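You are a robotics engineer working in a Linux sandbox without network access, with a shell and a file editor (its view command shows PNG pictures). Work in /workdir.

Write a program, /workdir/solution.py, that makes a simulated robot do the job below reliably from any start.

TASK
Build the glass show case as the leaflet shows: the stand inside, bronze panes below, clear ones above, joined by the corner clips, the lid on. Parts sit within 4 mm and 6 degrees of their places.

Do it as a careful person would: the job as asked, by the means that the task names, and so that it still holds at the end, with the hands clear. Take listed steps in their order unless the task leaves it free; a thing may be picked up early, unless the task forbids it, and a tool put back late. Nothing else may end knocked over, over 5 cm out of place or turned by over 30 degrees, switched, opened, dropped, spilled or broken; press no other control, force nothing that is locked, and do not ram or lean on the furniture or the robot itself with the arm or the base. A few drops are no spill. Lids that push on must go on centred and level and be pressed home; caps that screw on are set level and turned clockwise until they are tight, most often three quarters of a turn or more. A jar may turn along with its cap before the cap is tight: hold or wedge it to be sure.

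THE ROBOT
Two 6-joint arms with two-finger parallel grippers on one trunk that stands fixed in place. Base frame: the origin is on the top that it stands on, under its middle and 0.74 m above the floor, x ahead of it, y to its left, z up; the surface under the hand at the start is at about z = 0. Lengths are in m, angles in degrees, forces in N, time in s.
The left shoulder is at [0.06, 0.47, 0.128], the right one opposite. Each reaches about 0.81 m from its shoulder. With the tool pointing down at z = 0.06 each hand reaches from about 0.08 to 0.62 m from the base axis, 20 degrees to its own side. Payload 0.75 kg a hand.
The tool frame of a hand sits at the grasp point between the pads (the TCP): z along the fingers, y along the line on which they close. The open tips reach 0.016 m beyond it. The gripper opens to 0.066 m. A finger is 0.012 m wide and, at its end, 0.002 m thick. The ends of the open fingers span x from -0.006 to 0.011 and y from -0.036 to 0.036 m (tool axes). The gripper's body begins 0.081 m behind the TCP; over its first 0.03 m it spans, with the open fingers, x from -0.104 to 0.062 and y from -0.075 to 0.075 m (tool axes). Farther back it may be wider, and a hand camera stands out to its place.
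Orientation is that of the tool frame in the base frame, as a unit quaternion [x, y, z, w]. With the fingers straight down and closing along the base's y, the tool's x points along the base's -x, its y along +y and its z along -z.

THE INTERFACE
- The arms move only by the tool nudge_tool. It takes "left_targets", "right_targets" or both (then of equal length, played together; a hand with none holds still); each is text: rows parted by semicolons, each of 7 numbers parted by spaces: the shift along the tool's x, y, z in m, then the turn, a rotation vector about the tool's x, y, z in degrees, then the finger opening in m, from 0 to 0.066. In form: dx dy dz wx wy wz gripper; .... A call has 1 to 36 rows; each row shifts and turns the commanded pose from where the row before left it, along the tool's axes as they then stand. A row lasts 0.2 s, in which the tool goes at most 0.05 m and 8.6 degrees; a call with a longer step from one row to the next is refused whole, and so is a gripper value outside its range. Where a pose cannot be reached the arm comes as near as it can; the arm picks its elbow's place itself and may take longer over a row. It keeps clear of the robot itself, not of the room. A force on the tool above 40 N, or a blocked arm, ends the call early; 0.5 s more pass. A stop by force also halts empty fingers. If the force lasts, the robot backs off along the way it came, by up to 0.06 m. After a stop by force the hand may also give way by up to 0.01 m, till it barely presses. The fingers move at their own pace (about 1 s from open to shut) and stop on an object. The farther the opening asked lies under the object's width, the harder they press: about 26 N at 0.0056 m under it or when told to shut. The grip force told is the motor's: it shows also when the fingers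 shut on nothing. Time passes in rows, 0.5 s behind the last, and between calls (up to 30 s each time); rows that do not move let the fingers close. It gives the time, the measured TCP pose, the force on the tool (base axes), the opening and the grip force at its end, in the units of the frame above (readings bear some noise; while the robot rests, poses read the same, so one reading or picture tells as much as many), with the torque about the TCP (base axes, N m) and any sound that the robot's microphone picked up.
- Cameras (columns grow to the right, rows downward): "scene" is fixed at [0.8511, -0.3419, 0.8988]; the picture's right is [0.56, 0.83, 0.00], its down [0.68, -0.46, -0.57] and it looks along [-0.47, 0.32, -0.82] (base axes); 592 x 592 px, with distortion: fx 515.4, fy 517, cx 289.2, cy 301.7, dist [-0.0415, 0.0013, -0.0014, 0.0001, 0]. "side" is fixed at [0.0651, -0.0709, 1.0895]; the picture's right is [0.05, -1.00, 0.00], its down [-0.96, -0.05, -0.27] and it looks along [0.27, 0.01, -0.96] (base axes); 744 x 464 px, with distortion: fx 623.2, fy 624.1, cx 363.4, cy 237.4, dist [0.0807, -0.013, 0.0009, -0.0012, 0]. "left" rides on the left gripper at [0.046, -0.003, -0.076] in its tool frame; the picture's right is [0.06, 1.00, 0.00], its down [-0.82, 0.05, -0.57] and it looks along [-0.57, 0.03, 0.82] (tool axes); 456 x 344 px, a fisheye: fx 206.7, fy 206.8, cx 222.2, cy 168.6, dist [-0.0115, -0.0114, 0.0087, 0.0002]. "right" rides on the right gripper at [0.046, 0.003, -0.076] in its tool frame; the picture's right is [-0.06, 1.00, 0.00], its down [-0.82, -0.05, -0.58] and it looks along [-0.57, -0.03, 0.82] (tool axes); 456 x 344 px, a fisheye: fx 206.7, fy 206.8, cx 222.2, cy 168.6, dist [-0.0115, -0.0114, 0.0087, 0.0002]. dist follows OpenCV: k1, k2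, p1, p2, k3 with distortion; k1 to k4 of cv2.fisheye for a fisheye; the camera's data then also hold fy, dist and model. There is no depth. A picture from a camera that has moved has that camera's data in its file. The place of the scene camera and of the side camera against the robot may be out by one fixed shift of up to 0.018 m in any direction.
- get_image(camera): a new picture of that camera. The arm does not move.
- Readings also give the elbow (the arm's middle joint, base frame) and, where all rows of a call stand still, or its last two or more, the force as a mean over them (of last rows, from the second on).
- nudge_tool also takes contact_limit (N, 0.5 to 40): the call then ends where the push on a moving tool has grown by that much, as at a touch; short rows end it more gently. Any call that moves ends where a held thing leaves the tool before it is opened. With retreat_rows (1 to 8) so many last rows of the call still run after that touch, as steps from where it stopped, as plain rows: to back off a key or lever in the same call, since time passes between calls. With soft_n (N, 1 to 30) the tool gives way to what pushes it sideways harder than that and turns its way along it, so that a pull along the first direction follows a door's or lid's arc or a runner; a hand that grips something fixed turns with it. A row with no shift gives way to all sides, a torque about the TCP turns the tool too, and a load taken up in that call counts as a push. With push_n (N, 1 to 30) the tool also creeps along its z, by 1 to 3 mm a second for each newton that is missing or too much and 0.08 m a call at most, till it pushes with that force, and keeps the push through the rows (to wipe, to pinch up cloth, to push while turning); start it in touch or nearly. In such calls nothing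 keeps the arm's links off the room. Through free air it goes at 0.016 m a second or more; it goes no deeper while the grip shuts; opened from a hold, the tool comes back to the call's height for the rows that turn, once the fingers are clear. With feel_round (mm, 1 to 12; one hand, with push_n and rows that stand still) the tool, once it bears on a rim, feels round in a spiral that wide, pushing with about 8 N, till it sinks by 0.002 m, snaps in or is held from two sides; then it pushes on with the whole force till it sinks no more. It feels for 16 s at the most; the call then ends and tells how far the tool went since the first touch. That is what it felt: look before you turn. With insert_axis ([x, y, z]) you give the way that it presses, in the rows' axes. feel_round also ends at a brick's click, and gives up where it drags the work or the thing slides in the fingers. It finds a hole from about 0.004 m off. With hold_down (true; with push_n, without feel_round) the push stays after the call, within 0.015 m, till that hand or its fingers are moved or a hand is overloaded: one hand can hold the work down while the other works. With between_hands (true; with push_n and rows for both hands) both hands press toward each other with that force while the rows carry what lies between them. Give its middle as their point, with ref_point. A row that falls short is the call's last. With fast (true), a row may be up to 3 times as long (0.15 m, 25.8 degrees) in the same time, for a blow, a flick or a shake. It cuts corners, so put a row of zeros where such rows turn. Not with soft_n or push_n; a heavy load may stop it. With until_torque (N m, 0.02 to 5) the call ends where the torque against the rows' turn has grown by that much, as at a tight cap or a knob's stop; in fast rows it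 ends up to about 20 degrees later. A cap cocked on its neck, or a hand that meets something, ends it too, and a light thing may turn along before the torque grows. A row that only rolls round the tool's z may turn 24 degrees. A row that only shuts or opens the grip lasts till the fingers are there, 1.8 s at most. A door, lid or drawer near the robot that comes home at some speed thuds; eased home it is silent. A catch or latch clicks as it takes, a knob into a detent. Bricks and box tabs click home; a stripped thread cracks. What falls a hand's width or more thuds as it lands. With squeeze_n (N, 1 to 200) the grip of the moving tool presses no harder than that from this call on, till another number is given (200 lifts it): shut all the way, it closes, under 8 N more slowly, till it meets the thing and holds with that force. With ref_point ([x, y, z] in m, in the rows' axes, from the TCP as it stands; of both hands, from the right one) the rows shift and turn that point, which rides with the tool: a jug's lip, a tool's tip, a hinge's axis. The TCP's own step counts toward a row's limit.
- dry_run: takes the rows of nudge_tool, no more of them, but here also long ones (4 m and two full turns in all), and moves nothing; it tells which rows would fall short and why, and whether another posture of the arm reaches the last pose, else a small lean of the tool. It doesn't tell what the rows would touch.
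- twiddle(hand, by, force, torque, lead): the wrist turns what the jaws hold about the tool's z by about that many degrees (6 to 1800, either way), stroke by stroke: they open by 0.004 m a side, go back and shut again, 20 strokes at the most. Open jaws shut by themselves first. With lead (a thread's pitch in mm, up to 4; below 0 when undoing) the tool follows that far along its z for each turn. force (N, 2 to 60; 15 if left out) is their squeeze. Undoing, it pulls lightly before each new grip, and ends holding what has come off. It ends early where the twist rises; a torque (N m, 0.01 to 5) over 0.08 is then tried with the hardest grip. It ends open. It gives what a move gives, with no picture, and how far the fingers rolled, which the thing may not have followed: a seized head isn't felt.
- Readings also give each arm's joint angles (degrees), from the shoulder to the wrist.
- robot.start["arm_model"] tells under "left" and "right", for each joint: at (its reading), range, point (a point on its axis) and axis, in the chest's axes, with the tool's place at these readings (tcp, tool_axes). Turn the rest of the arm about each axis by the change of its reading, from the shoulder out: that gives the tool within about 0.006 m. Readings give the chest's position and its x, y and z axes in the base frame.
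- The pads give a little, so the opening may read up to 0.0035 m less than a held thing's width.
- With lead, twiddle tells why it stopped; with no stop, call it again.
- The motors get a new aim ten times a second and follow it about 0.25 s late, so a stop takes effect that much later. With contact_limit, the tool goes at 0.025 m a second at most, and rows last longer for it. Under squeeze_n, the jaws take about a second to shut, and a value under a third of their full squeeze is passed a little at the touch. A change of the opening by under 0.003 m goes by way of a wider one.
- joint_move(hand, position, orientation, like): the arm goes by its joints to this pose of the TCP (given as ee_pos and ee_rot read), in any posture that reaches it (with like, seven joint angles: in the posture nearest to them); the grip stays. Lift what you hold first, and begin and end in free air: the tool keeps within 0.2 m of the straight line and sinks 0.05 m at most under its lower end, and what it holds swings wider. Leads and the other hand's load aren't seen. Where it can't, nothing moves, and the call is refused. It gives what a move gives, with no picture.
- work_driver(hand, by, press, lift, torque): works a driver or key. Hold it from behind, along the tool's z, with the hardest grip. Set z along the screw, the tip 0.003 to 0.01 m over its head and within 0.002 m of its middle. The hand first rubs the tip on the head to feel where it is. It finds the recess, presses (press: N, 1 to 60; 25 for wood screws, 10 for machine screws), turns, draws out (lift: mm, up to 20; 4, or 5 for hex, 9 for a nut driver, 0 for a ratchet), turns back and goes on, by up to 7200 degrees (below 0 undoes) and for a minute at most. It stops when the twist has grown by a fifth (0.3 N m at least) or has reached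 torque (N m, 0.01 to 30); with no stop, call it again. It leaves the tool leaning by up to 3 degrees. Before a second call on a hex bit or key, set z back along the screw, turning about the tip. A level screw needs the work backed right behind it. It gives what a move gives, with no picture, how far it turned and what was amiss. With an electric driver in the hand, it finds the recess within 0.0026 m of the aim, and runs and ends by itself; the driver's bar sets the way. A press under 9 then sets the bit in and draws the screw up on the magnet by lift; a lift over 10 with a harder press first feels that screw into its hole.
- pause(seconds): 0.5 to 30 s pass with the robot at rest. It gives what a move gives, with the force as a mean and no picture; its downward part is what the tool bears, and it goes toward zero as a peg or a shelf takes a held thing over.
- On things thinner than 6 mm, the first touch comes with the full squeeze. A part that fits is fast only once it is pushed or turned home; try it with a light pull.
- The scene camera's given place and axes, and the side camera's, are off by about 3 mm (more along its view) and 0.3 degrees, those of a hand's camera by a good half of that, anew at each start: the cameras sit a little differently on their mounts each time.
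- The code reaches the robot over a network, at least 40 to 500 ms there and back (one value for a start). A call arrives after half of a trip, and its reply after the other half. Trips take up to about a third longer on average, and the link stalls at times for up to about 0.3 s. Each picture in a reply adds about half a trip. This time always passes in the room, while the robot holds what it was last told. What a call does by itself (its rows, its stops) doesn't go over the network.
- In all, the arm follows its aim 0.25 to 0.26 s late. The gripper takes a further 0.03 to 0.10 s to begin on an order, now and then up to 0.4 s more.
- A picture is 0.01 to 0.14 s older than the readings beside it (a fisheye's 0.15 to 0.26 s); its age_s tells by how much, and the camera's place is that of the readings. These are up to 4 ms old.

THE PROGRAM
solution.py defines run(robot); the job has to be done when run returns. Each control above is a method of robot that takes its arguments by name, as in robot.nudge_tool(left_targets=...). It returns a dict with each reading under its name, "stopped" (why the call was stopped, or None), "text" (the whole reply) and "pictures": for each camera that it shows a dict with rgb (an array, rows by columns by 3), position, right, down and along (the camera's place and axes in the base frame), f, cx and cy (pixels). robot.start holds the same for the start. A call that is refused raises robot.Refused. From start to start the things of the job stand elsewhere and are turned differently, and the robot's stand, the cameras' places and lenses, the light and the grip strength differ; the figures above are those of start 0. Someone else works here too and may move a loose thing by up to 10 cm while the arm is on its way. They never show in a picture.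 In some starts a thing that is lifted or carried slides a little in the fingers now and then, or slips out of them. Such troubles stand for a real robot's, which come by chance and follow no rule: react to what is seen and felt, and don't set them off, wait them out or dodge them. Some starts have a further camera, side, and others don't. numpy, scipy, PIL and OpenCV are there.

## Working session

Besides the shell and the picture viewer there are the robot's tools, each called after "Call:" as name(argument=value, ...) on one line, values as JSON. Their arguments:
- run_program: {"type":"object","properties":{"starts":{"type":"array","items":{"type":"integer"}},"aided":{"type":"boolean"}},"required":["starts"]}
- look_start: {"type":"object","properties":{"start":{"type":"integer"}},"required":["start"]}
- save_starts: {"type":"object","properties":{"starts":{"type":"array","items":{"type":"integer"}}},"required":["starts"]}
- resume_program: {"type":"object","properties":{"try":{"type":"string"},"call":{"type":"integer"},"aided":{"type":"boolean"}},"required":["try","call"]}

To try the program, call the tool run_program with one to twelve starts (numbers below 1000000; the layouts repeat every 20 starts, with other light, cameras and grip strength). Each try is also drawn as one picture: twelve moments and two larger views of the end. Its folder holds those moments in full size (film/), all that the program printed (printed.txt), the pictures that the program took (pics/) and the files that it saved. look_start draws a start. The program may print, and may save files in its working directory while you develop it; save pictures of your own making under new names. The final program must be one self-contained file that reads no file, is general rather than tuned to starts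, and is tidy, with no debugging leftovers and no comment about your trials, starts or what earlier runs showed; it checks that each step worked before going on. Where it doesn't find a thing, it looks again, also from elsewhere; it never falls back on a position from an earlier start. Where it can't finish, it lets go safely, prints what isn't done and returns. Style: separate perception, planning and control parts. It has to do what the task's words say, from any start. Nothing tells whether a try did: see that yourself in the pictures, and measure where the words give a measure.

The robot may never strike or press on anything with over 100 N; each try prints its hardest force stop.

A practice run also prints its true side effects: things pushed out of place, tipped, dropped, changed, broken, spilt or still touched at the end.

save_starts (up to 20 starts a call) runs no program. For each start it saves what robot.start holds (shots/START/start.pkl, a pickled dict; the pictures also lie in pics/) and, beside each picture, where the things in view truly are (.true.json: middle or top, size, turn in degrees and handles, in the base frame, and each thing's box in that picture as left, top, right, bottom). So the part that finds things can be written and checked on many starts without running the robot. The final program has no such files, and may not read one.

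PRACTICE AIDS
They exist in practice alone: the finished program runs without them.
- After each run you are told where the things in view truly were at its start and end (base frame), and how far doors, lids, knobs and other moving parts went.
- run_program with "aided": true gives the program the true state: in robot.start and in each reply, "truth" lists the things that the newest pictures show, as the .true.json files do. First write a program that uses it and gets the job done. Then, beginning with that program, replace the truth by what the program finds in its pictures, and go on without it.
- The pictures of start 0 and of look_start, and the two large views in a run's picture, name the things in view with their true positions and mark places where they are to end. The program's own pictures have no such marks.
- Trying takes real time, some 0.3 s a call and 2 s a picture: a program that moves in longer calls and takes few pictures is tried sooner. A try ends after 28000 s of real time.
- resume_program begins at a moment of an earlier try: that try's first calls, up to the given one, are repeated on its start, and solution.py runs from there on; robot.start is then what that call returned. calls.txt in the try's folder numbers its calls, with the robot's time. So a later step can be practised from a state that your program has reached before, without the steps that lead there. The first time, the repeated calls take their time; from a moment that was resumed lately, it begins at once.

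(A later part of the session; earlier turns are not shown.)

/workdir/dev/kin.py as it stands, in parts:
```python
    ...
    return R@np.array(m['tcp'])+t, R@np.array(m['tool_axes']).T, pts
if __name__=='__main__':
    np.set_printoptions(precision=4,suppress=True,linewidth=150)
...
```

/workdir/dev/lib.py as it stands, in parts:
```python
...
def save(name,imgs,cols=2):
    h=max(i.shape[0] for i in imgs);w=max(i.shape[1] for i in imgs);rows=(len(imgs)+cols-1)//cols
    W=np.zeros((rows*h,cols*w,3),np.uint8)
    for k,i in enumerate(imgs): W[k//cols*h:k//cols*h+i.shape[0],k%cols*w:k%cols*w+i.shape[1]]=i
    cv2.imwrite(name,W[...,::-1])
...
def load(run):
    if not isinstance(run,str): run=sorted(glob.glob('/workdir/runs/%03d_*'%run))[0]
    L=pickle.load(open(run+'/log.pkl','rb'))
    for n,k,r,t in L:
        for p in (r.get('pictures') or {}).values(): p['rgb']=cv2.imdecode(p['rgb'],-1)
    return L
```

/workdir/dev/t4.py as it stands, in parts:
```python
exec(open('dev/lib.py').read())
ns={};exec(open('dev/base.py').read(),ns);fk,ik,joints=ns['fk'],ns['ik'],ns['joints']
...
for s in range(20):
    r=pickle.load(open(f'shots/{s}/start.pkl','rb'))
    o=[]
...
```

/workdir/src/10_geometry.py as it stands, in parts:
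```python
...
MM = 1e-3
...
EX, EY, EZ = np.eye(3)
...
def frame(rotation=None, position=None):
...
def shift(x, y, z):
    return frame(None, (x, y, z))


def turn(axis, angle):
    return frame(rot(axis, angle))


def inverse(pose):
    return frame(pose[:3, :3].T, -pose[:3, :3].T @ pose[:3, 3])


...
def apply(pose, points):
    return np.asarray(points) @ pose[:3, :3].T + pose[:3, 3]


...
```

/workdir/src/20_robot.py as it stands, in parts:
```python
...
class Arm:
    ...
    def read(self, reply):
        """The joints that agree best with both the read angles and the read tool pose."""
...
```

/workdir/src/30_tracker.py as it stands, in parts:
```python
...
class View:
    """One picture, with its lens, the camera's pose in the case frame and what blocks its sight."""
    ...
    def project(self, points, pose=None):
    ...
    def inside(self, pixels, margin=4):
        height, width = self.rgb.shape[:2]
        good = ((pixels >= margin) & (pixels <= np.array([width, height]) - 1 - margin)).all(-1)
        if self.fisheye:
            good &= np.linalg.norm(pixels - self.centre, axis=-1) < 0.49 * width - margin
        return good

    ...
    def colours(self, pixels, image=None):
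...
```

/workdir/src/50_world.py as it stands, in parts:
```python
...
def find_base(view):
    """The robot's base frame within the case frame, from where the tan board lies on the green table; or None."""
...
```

View /workdir/v/a.png

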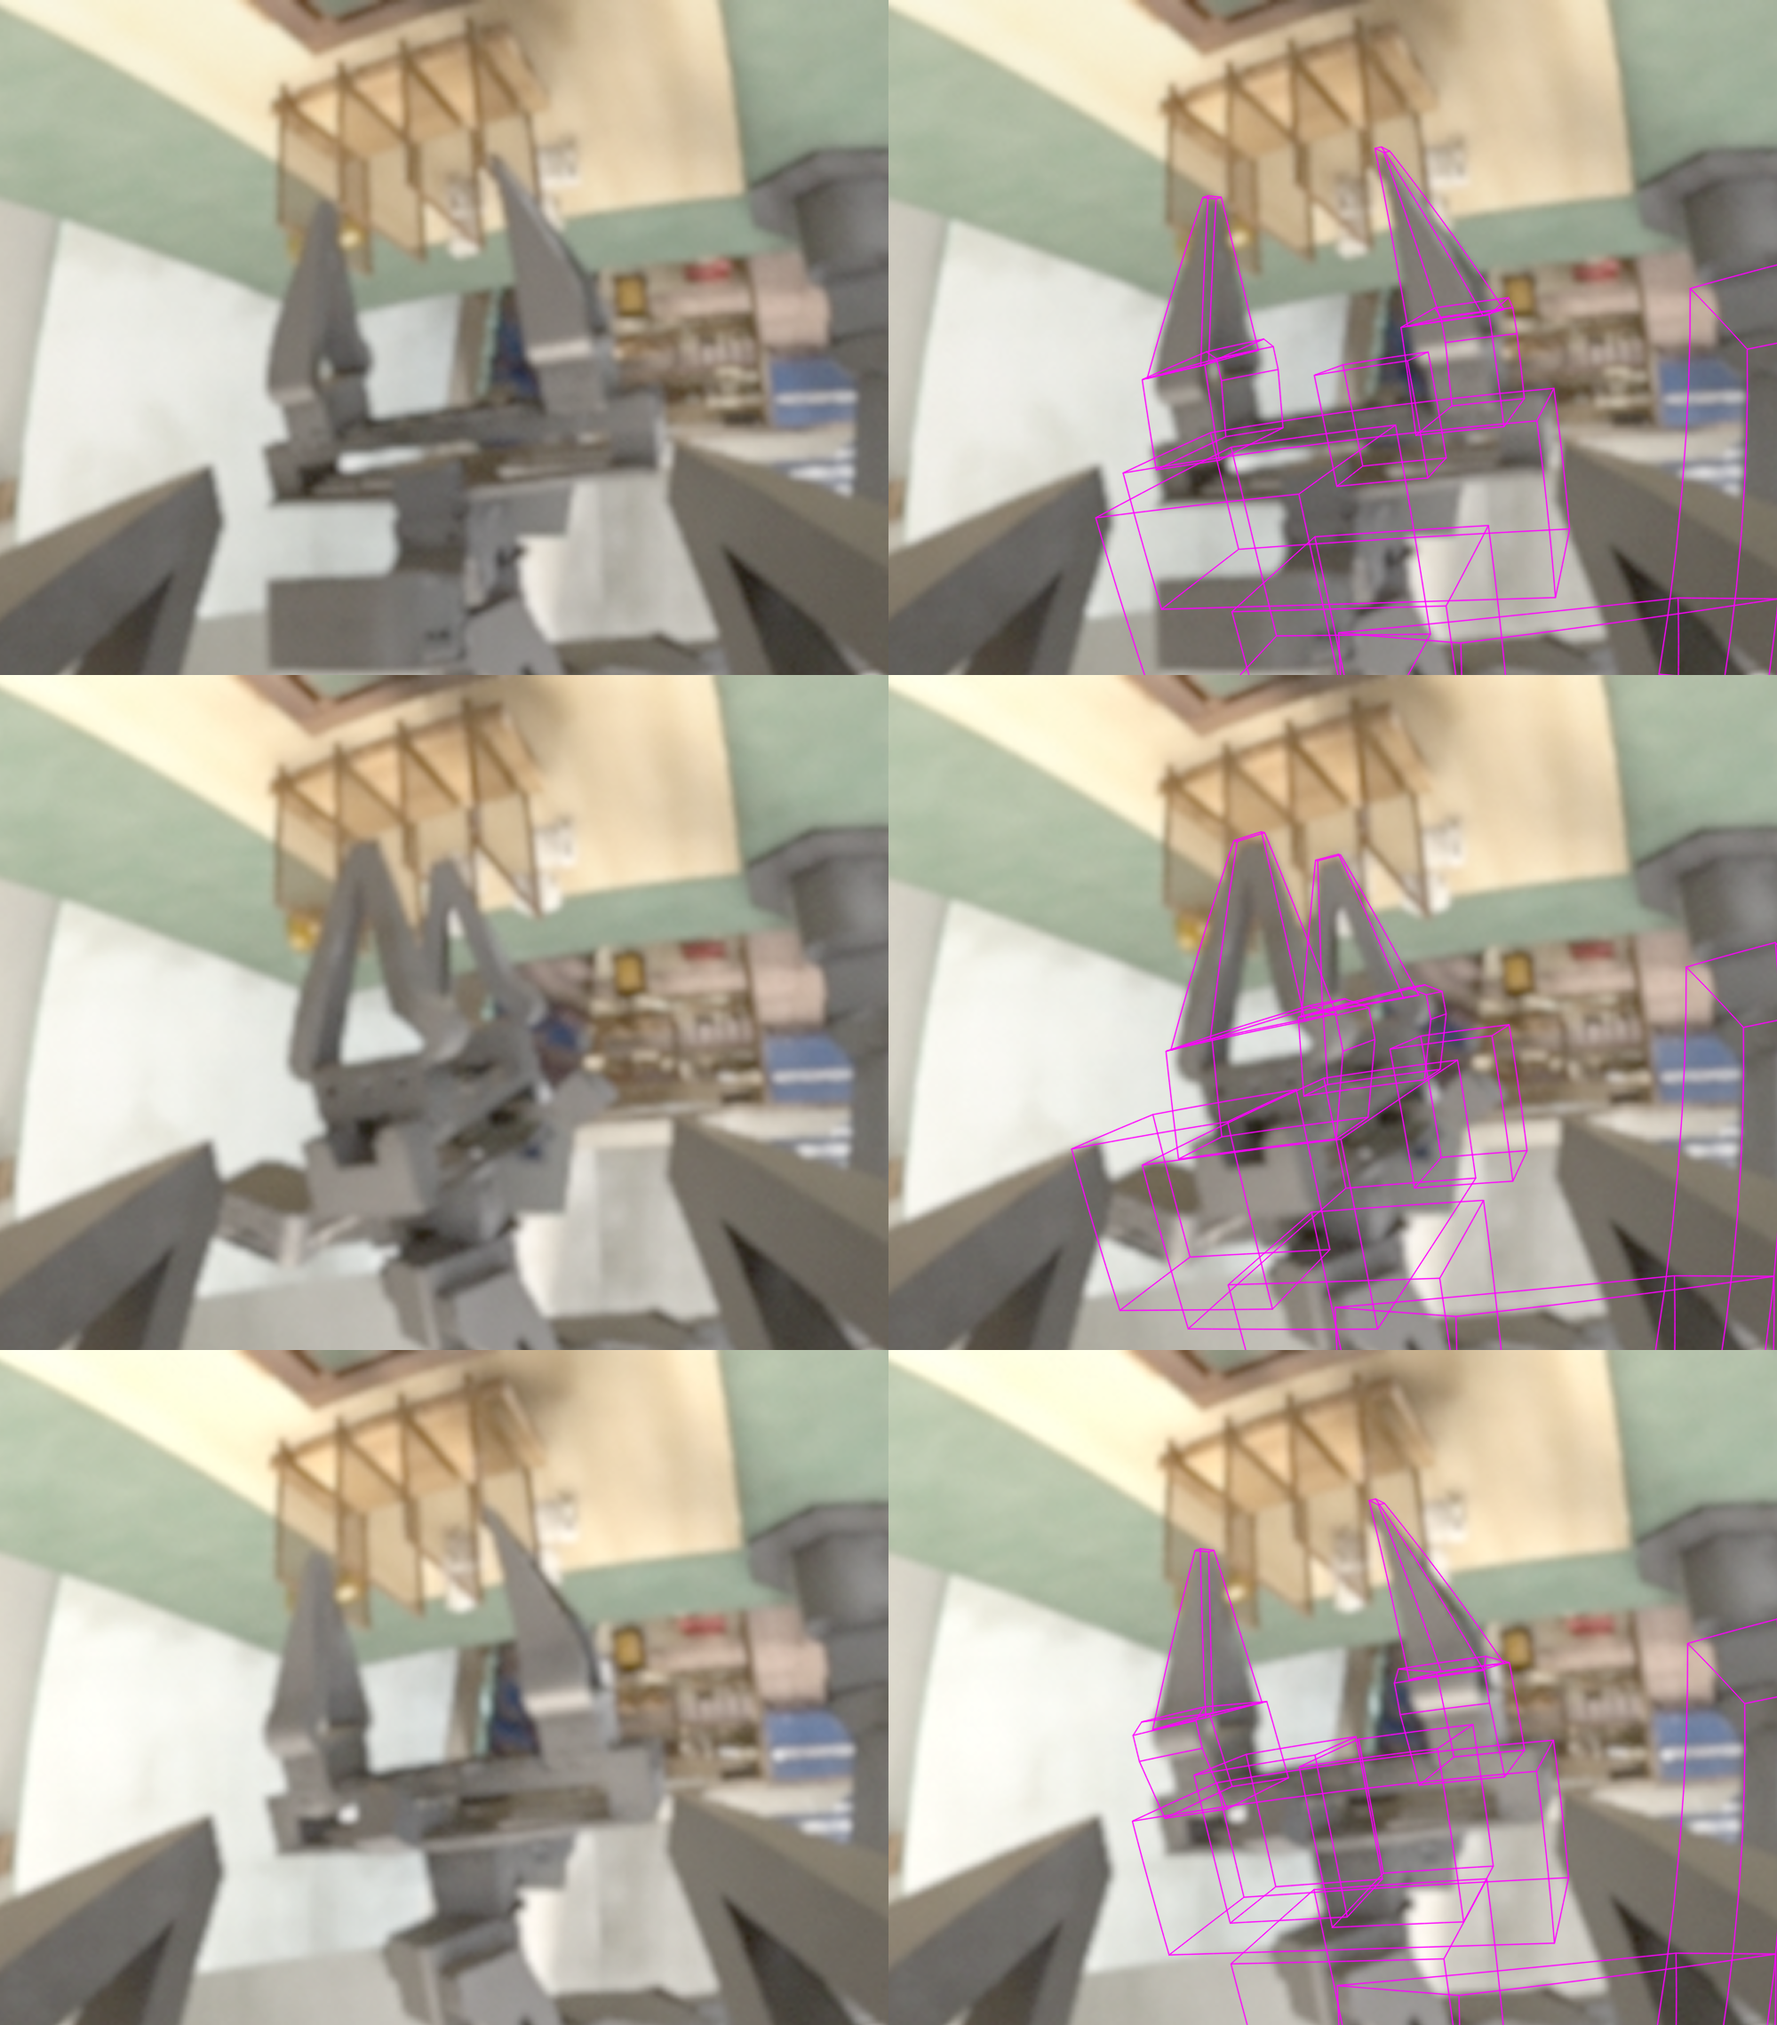

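```bash
cd /workdir; cat > dev/t9.py <<'E'
exec(open('dev/lib.py').read())
L=load(8);shots=pickle.load(open('runs/008_start0/shots.pkl','rb'));ims=[]
def rectify(v,T,us,vs,step,grid,gamma=.5):
    a,b=np.meshgrid(np.arange(*us,step),np.arange(*vs,step));u=v.project(apply(T,np.stack([a,b,a*0],-1)*MM))
    im=(255*(v.colours(u,v.rgb)/255)**gamma*v.inside(u,0)[...,None]).astype(np.uint8)
    for g in range(-2000,2000,grid):
        if us[0]<=g<us[1]: c=int((g-us[0])/step);im[::4,c]=(255,0,0);cv2.putText(im,str(g),(c+1,10),0,.35,(255,0,0))
        if vs[0]<=g<vs[1]: c=int((g-vs[0])/step);im[c,::4]=(255,0,0);cv2.putText(im,str(g),(0,c-1),0,.35,(255,0,0))
    return im
if __name__=='__main__':
  hs=[s for s in shots if s[0]=='hand']
  for k,T in((1,turn(EX,np.pi/2)),(0,shift(-.03,0,0)@frame(np.c_[EY,EZ,EX])),(2,shift(.03,0,0)@frame(np.c_[EY,EZ,EX]))):
    tag,h,i,pose,links=hs[k];v=View(L[i][2]['pictures'][h]);v.pose=pose;print(apply(inverse(links[0][6]),pose[:3,3]))
    ims.append(rectify(v,links[0][6]@T,(-120,100),(-230,30),.4,20))
  save('v/a.png',ims,3);ims=[]
  for s in(0,4,9,17,13,2):
    r=pickle.load(open(f'shots/{s}/start.pkl','rb'));v=View(r['pictures']['scene' if s in(4,) else 'side']);find_base(v)
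    ims.append(rectify(v,frame(np.c_[EY,EX,EZ]),(-900,900),(-600,700),2.5,100,.7))
  save('v/b.png',ims,2)
E
python3 dev/t9.py; sed -n '/^def rectify/,/return im/p' dev/t9.py >> dev/lib.py
```

```text
[ 0.1  -0.25 -0.04]
[-0.25 -0.1  -0.04]
[ 0.25  0.1  -0.04]
```

View /workdir/v/a.png

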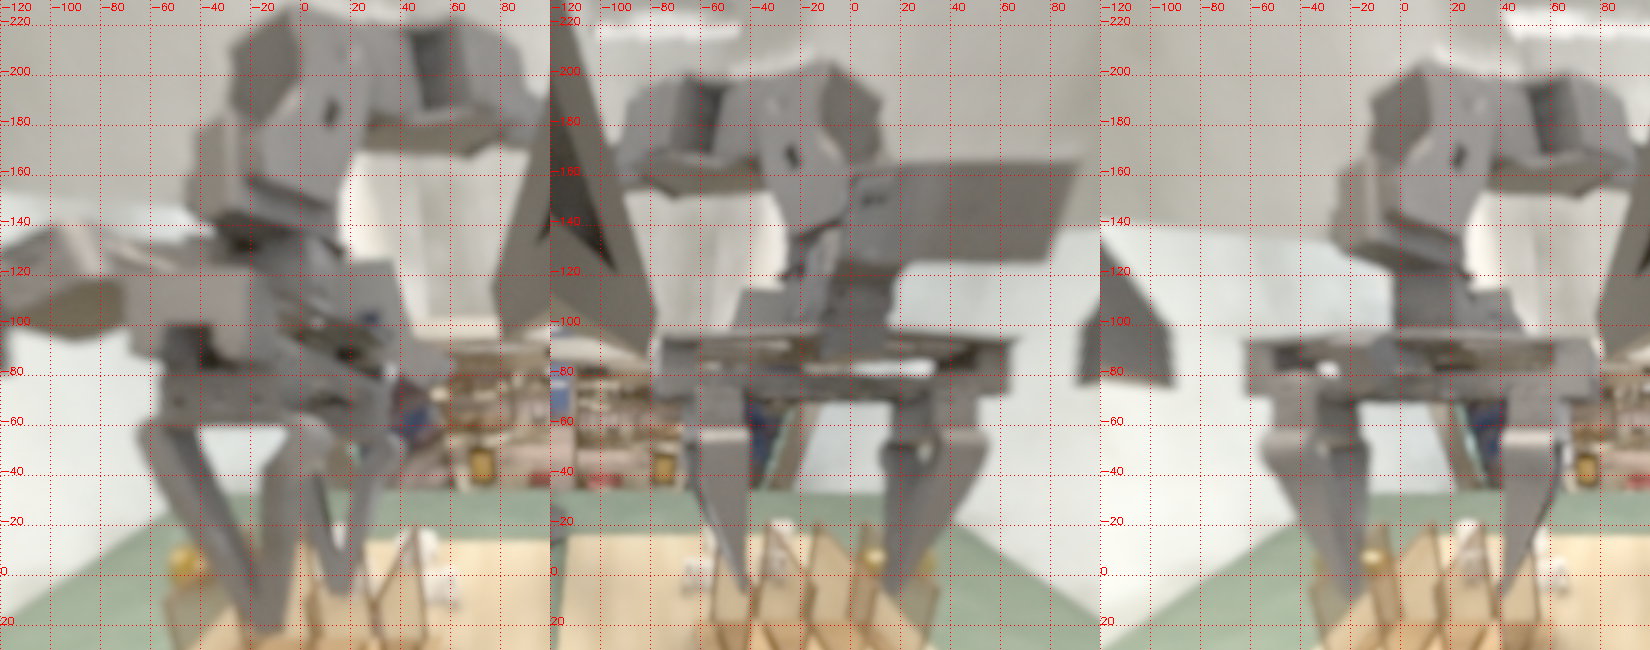

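View /workdir/v/b.png

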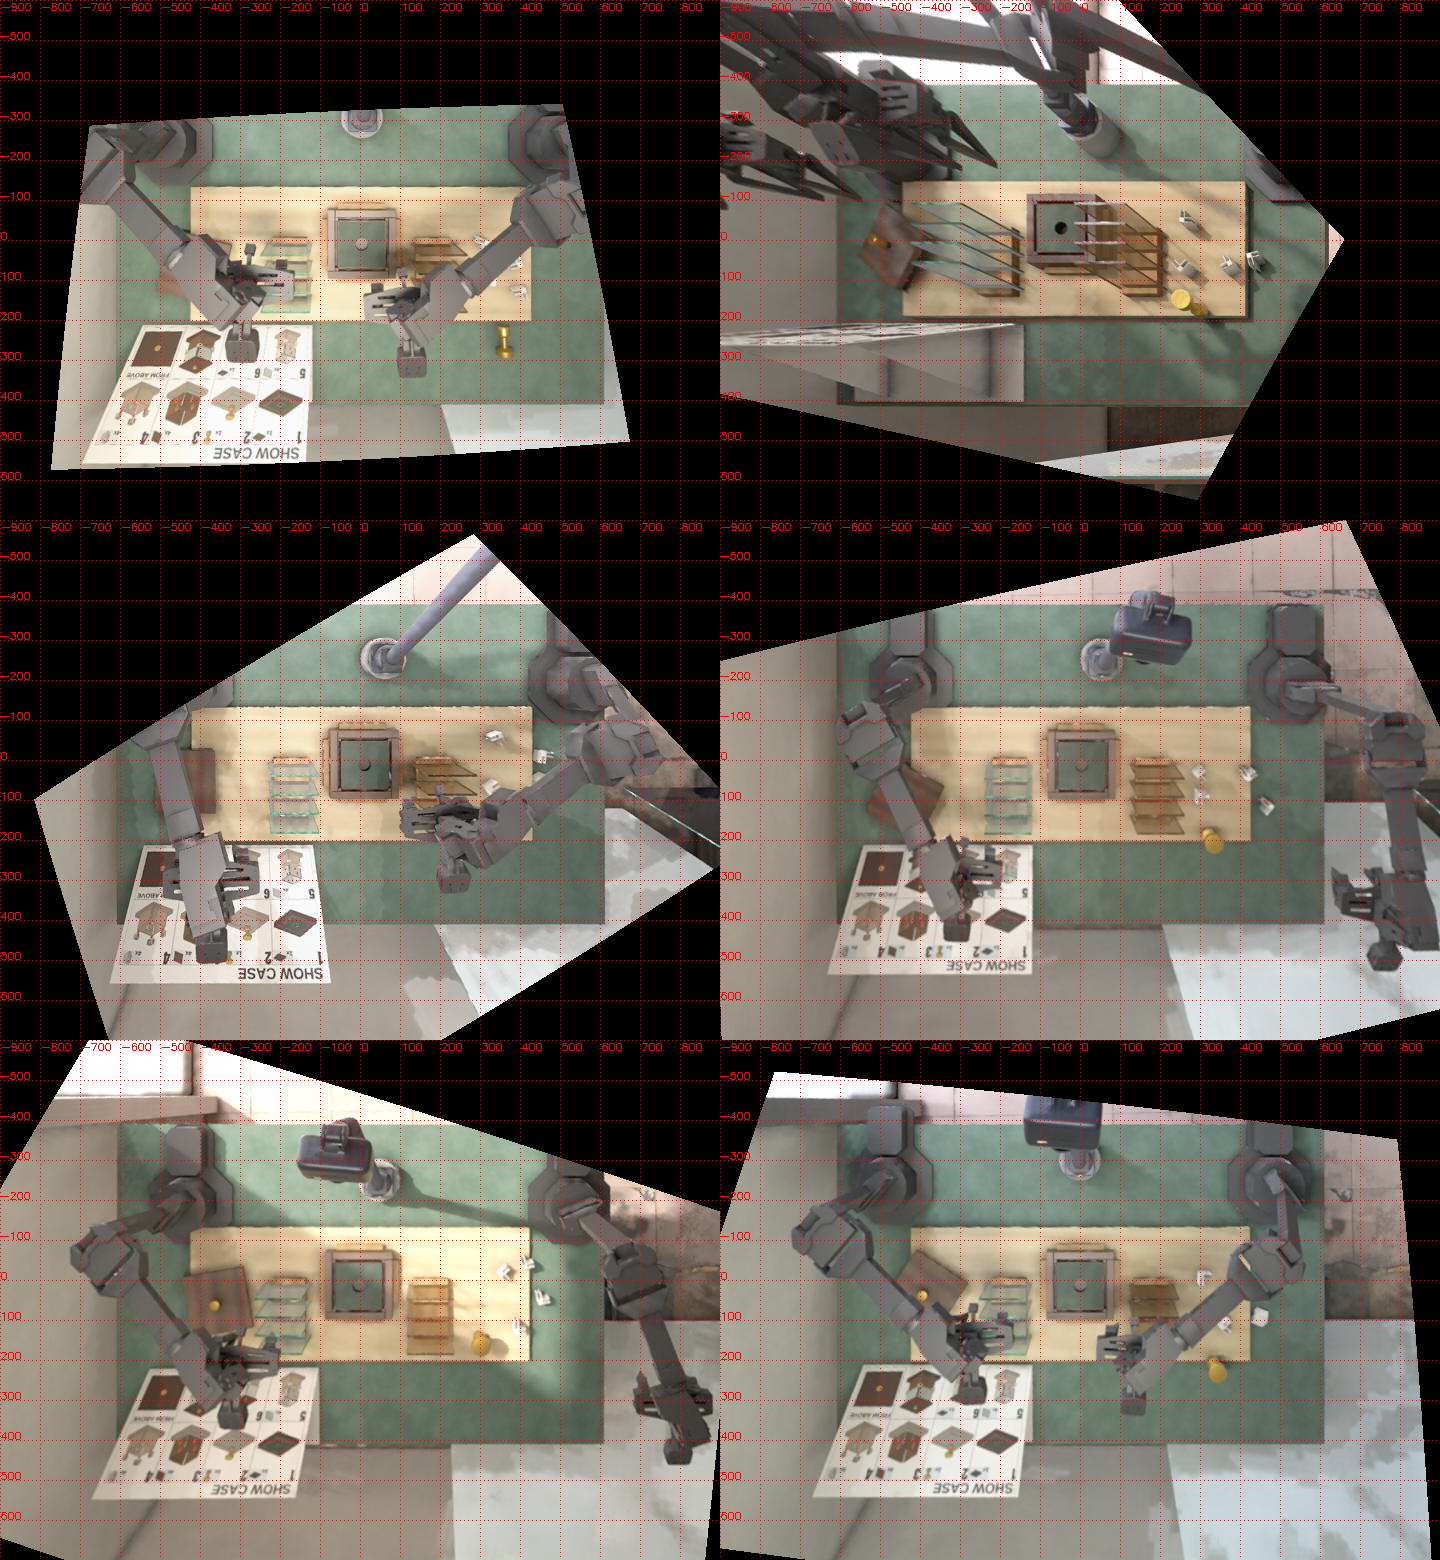

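```bash
cd /workdir; ls; ls src dev runs; wc -l src/*.py
```

```text
dev
pics
runs
shots
solution.py
src
start0
v
dev:
base.py
cal.pkl
cal2.pkl
clipP.pkl
e1.py
e2.py
e3.py
e4.py
kin.py
lib.py
lib_old.py
logger.py
src_old
t.py
t2.py
t3.py
t4.py
t5.py
t6.py
t7.py
t8.py
t9.py
vis0.py
x1.py
x2.py

runs:
002_start0
003_start0
004_start0
005_start0
006_start0
006_start5
006_start9
007_start0
008_start0

src:
10_geometry.py
20_robot.py
30_tracker.py
40_shapes.py
50_world.py
60_planning.py
70_control.py
  137 src/10_geometry.py
  155 src/20_robot.py
  246 src/30_tracker.py
   80 src/40_shapes.py
  106 src/50_world.py
  106 src/60_planning.py
   92 src/70_control.py
  922 total
```

```bash
cd /workdir; cat src/10_geometry.py src/20_robot.py
```

```text
"""Builds the glass show case: stand, bronze panes, corner clips, clear panes, lid.

All planning is done in the case frame: its origin lies on the table under the plinth's middle,
its x runs along the racks, its y toward the bronze rack, its z up.
"""
import functools
import itertools

import cv2
import numpy as np
from scipy.sparse.csgraph import dijkstra
from scipy.spatial import ConvexHull
from scipy.spatial.transform import Rotation

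# ======================================================================================
# Geometry
# ======================================================================================

MM = 1e-3
DEG = np.pi / 180
EX, EY, EZ = np.eye(3)


def rot(axis, angle):
    """Rotation matrix about a unit axis."""
    x, y, z = axis
    cross = np.array([[0, -z, y], [z, 0, -x], [-y, x, 0]], float)
    return np.eye(3) + np.sin(angle) * cross + (1 - np.cos(angle)) * cross @ cross


def frame(rotation=None, position=None):
    pose = np.eye(4)
    if rotation is not None:
        pose[:3, :3] = rotation
    if position is not None:
        pose[:3, 3] = position
    return pose


def shift(x, y, z):
    return frame(None, (x, y, z))


def turn(axis, angle):
    return frame(rot(axis, angle))


def inverse(pose):
    return frame(pose[:3, :3].T, -pose[:3, :3].T @ pose[:3, 3])


def motion(step):
    """Pose from a shift and a rotation vector."""
    angle = np.sqrt(step[3:] @ step[3:])
    return frame(rot(step[3:] / angle, angle) if angle > 1e-12 else None, step[:3])


def motion_of(pose):
    return np.r_[pose[:3, 3], Rotation.from_matrix(pose[:3, :3]).as_rotvec()]


def apply(pose, points):
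    return np.asarray(points) @ pose[:3, :3].T + pose[:3, 3]


def nudged(pose, step):
    """The pose shifted and turned about its own origin, along the outer frame's axes."""
    return frame(motion(step)[:3, :3] @ pose[:3, :3], pose[:3, 3] + step[:3])


def offset(pose, goal):
    """The step by which nudged() takes a pose to a goal."""
    return np.r_[goal[:3, 3] - pose[:3, 3], Rotation.from_matrix(goal[:3, :3] @ pose[:3, :3].T).as_rotvec()]


def unit(vectors):
    vectors = np.asarray(vectors, float)
    return vectors / (np.linalg.norm(vectors, axis=-1, keepdims=True) + 1e-12)


def corners(*spans):
    return np.array(list(itertools.product(*spans)), float)


def ring(radius, height, count=12):
    angles = np.arange(count) * 2 * np.pi / count
    return np.c_[radius * np.cos(angles), radius * np.sin(angles), np.full(count, height)]


class Body:
    """A union of convex pieces, each kept as its corner points and its bounding planes."""

    def __init__(self, points, planes, counts):
        self.points, self.planes, self.counts = points, planes, counts
        self.first_points, self.first_planes = (np.cumsum(counts, 0) - counts).T

    def at(self, pose):
        normals = self.planes[:, :3] @ pose[:3, :3].T
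        levels = self.planes[:, 3:] - normals @ pose[:3, 3:]
        return Body(apply(pose, self.points), np.concatenate([normals, levels], 1), self.counts)

    def gaps(self, other):
        """Lower bounds of the distances between the pieces of two bodies; below zero where they overlap."""
        return np.maximum(self.beyond_faces(other), other.beyond_faces(self).T)

    def beyond_faces(self, other):
        nearest = np.minimum.reduceat(self.planes[:, :3] @ other.points.T, other.first_points, axis=1)
        return np.maximum.reduceat(nearest + self.planes[:, 3:], self.first_planes, axis=0)

    def hides(self, eye, points, grown=0.0):
        """Which lines of sight from the eye pass through the body before they reach their points."""
        start = self.planes[:, :3] @ eye + self.planes[:, 3] - grown
        rate = (points - eye) @ self.planes[:, :3].T + 1e-13
        hit = -start / rate
        enter = np.maximum.reduceat(np.where(rate < 0, hit, 0), self.first_planes, axis=1)
        leave = np.minimum.reduceat(np.where(rate > 0, hit, 1), self.first_planes, axis=1)
        return (np.maximum(enter, 0) < np.minimum(leave, 1)).any(1)


def union(bodies):
    return Body(*(np.concatenate([getattr(body, name) for body in bodies]) for name in ("points", "planes", "counts")))


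def hull(points_mm):
    points = np.asarray(points_mm, float) * MM
    planes = np.unique(ConvexHull(points).equations.round(7), axis=0)
    return Body(points, planes, np.array([[len(points), len(planes)]]))


def box(xs, ys, zs):
    return hull(corners(xs, ys, zs))


def cylinder(radius, low, high, count=12):
    return hull(np.r_[ring(radius, low, count), ring(radius, high, count)])


# ======================================================================================
# The robot: kinematics, outline and calibration
# ======================================================================================

SIDES = ("left", "right")
WIDE_OPEN = 0.066
PAD = np.array([2.5, 0, 10]) * MM


class Arm:
    """One arm's kinematics in the base frame, as its motors read them."""

    AXES = (EZ, EY, EY, EZ, EY, EZ)
    LEVERS = np.array([(0, 0, 0), (0, 0, 0), (0.05955, 0, 0.3), (0, 0, 0.3), (0, 0, 0), (0, 0, 0)])
    HAND = 0.1998
    LOW = np.radians([-175, -104, 13, -175, -105, -175])
    HIGH = np.radians([175, 70, 178, 175, 126, 175])
    MASSES = ((1, 0.8, (0.042, 0, 0.21)), (2, 0.75, (0, 0, 0.165)), (5, 0.9, (-0.008, 0, 0.09)))

    def __init__(self, side, start):
        self.side = side
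        self.shoulder = np.round(start["chest position"], 3) + start["arm_model"][side]["point"][1]
        self.signs = np.array([-1, 1, 1, -1, 1, -1]) if side == "left" else np.ones(6)

    def links(self, joints):
        """The frames behind the six joints, and the tool's."""
        poses = [frame(None, self.shoulder)]
        for axis, angle, lever in zip(self.AXES, joints, self.LEVERS):
            poses.append(poses[-1] @ frame(rot(axis, angle), lever))
        return np.array(poses[1:] + [poses[-1] @ shift(0, 0, self.HAND)])

    def tool(self, joints):
        return self.links(joints)[-1]

    def axes(self, links):
        return np.einsum("nij,nj->ni", links[:6, :3, :3], self.AXES)

    def jacobian(self, joints):
        links = self.links(joints)
        axes = self.axes(links)
        return np.r_[np.cross(axes, links[6, :3, 3] - links[:6, :3, 3]).T, axes.T]

    def weight(self, joints):
        """The torque of the arm's own weight on each joint."""
        links = self.links(joints)
        axes, torque = self.axes(links), np.zeros(6)
        for link, mass, centre in self.MASSES:
            lever = (apply(links[link], centre) - links[:6, :3, 3]) * (np.arange(6) <= link)[:, None]
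            torque += 9.81 * mass * (axes[:, 1] * lever[:, 0] - axes[:, 0] * lever[:, 1])
        return torque

    def solve(self, pose):
        """The joints (elbow up, wrist bent forward) for a tool pose, or None if it is out of reach."""
        wrist = pose[:3, 3] - pose[:3, 2] * self.HAND - self.shoulder
        upper, fore = np.linalg.norm(self.LEVERS[2:4], axis=1)
        kink = np.arctan2(self.LEVERS[2, 0], self.LEVERS[2, 2])
        cosine = (wrist @ wrist - upper ** 2 - fore ** 2) / (2 * upper * fore)
        if abs(cosine) >= 1:
            return None
        bend = np.arccos(cosine)
        waist = np.arctan2(wrist[1], wrist[0])
        lean = np.arctan2(np.hypot(*wrist[:2]), wrist[2]) - np.arctan2(fore * np.sin(bend), upper + fore * cosine)
        rest = (rot(EZ, waist) @ rot(EY, lean + bend)).T @ pose[:3, :3]
        joints = np.array([waist, lean - kink, bend + kink, np.arctan2(rest[1, 2], rest[0, 2]),
                           np.arccos(np.clip(rest[2, 2], -1, 1)), np.arctan2(rest[2, 1], -rest[2, 0])])
        return joints if (joints > self.LOW).all() and (joints < self.HIGH).all() else None

    def read(self, reply):
        """The joints that agree best with both the read angles and the read tool pose."""
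        joints = np.radians(np.delete(reply[self.side + "_joint angles"], 2)) * self.signs
        pose = frame(Rotation.from_quat(reply[self.side + "_ee_rot"]).as_matrix(), reply[self.side + "_ee_pos"])
        trust = 1 / np.repeat([0.08 * MM, 0.06 * DEG], 3)
        rows = np.r_[self.jacobian(joints) * trust[:, None], np.eye(6) / (0.04 * DEG)]
        misses = np.r_[offset(self.tool(joints), pose) * trust, np.zeros(6)]
        return joints + np.linalg.lstsq(rows, misses, rcond=None)[0]


FINGER = union([
    hull([(x, y, 16.5) for x in (-2, 8) for y in (0, 2.3)] + [(x, y, -47) for x in (-24.5, 21) for y in (5, 29)]),
    hull([(x, y, z) for x, z in ((24, -43), (31, -47), (31, -57), (24, -81), (-30, -81), (-25, -47)) for y in (3, 31)])])
RAIL = box((-36, 30), (-75, 75), (-135, -79))
FRONT = union([RAIL, box((-106, -30), (-30, 30), (-150, -77)), box((30, 64), (-20, 20), (-110, -62))])
PALM = union([FRONT, box((-40, 40), (-40, 40), (-225, -135))])
TRUNK = cylinder(40, 0, 900, 8)
TURRET = cylinder(85, -128, 35, 8)
LIMBS = ((1, box((-35, 75), (-45, 45), (0, 330))), (2, box((-30, 30), (-42, 42), (0, 300))))


@functools.lru_cache(maxsize=None)
def fingers(width_mm):
    """The two blades, then the two roots, in the tool frame."""
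    return union([FINGER.at(np.diag([1.0, side, 1, 1]) @ shift(0, width_mm * MM / 2, 0)) for side in (1, -1)])


def outline(links, width):
    """The moving body of an arm."""
    hand = union([fingers(round(width / MM)), PALM]).at(links[6])
    return union([hand] + [limb.at(links[index]) for index, limb in LIMBS])


class Calibration:
    """Where an arm truly is, in the case frame, when its motors read given angles.

    The unknowns are the pose of its foot, each joint's offset and give under weight, and its camera's seat.
    """

    SPREAD = np.r_[12 * MM, 12 * MM, 5 * MM, np.array([0.5, 0.5, 0.8]) * DEG, np.full(6, 2 * DEG),
                   np.array([0.01, 0.3, 0.3, 2, 2, 2]) * DEG, np.full(3, 1.7 * MM), np.full(3, 0.17 * DEG)]
    SEATS = {"left": motion(np.array([46.47, -2.71, -76.25, -489.7, -461.4, 1458.9]) * MM),
             "right": motion(np.array([46.45, 2.79, -76.64, -468.8, -497.9, 1574.3]) * MM)}

    def __init__(self, arm, base):
        self.arm, self.rough_base = arm, base
        self.x, self.covariance = np.zeros(len(self.SPREAD)), np.eye(len(self.SPREAD))

    def terms(self, x=None):
        return ((self.x if x is None else x) * self.SPREAD).reshape(4, 6)

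    def base(self, x=None):
        return self.rough_base @ motion(self.terms(x)[0])

    def bend(self, joints, x=None):
        _, offsets, give, _ = self.terms(x)
        return offsets + give * self.arm.weight(joints)

    def links(self, joints, x=None):
        return self.base(x) @ self.arm.links(joints + self.bend(joints, x))

    def tool(self, joints, x=None):
        return self.links(joints, x)[-1]

    def seat(self, x=None):
        return self.SEATS[self.arm.side] @ motion(self.terms(x)[3])

    def camera(self, joints, x=None):
        return self.tool(joints, x) @ self.seat(x)

    def solve(self, tool):
        """The joint readings at which the tool truly has this pose, or None."""
        true = self.arm.solve(inverse(self.base()) @ tool)
        return None if true is None else true - self.bend(true - self.terms()[1])

    def expect(self, predict, noise):
        """A pose predicted from the unknowns, its spread, and the gain that turns a fit of it into a lesson."""
        pose = predict(self.x)
        slopes = np.stack([motion_of(inverse(pose) @ predict(self.x + step)) / 0.01
                           for step in 0.01 * np.eye(len(self.x))], 1)
        spread = np.linalg.cholesky(slopes @ self.covariance @ slopes.T + np.diag(noise ** 2))
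        return pose, spread, self.covariance @ slopes.T @ np.linalg.inv(spread).T

    def learn(self, gain, fit):
        self.x = self.x + gain @ fit.x
        self.covariance = self.covariance - gain @ (np.eye(6) - fit.covariance) @ gain.T
```

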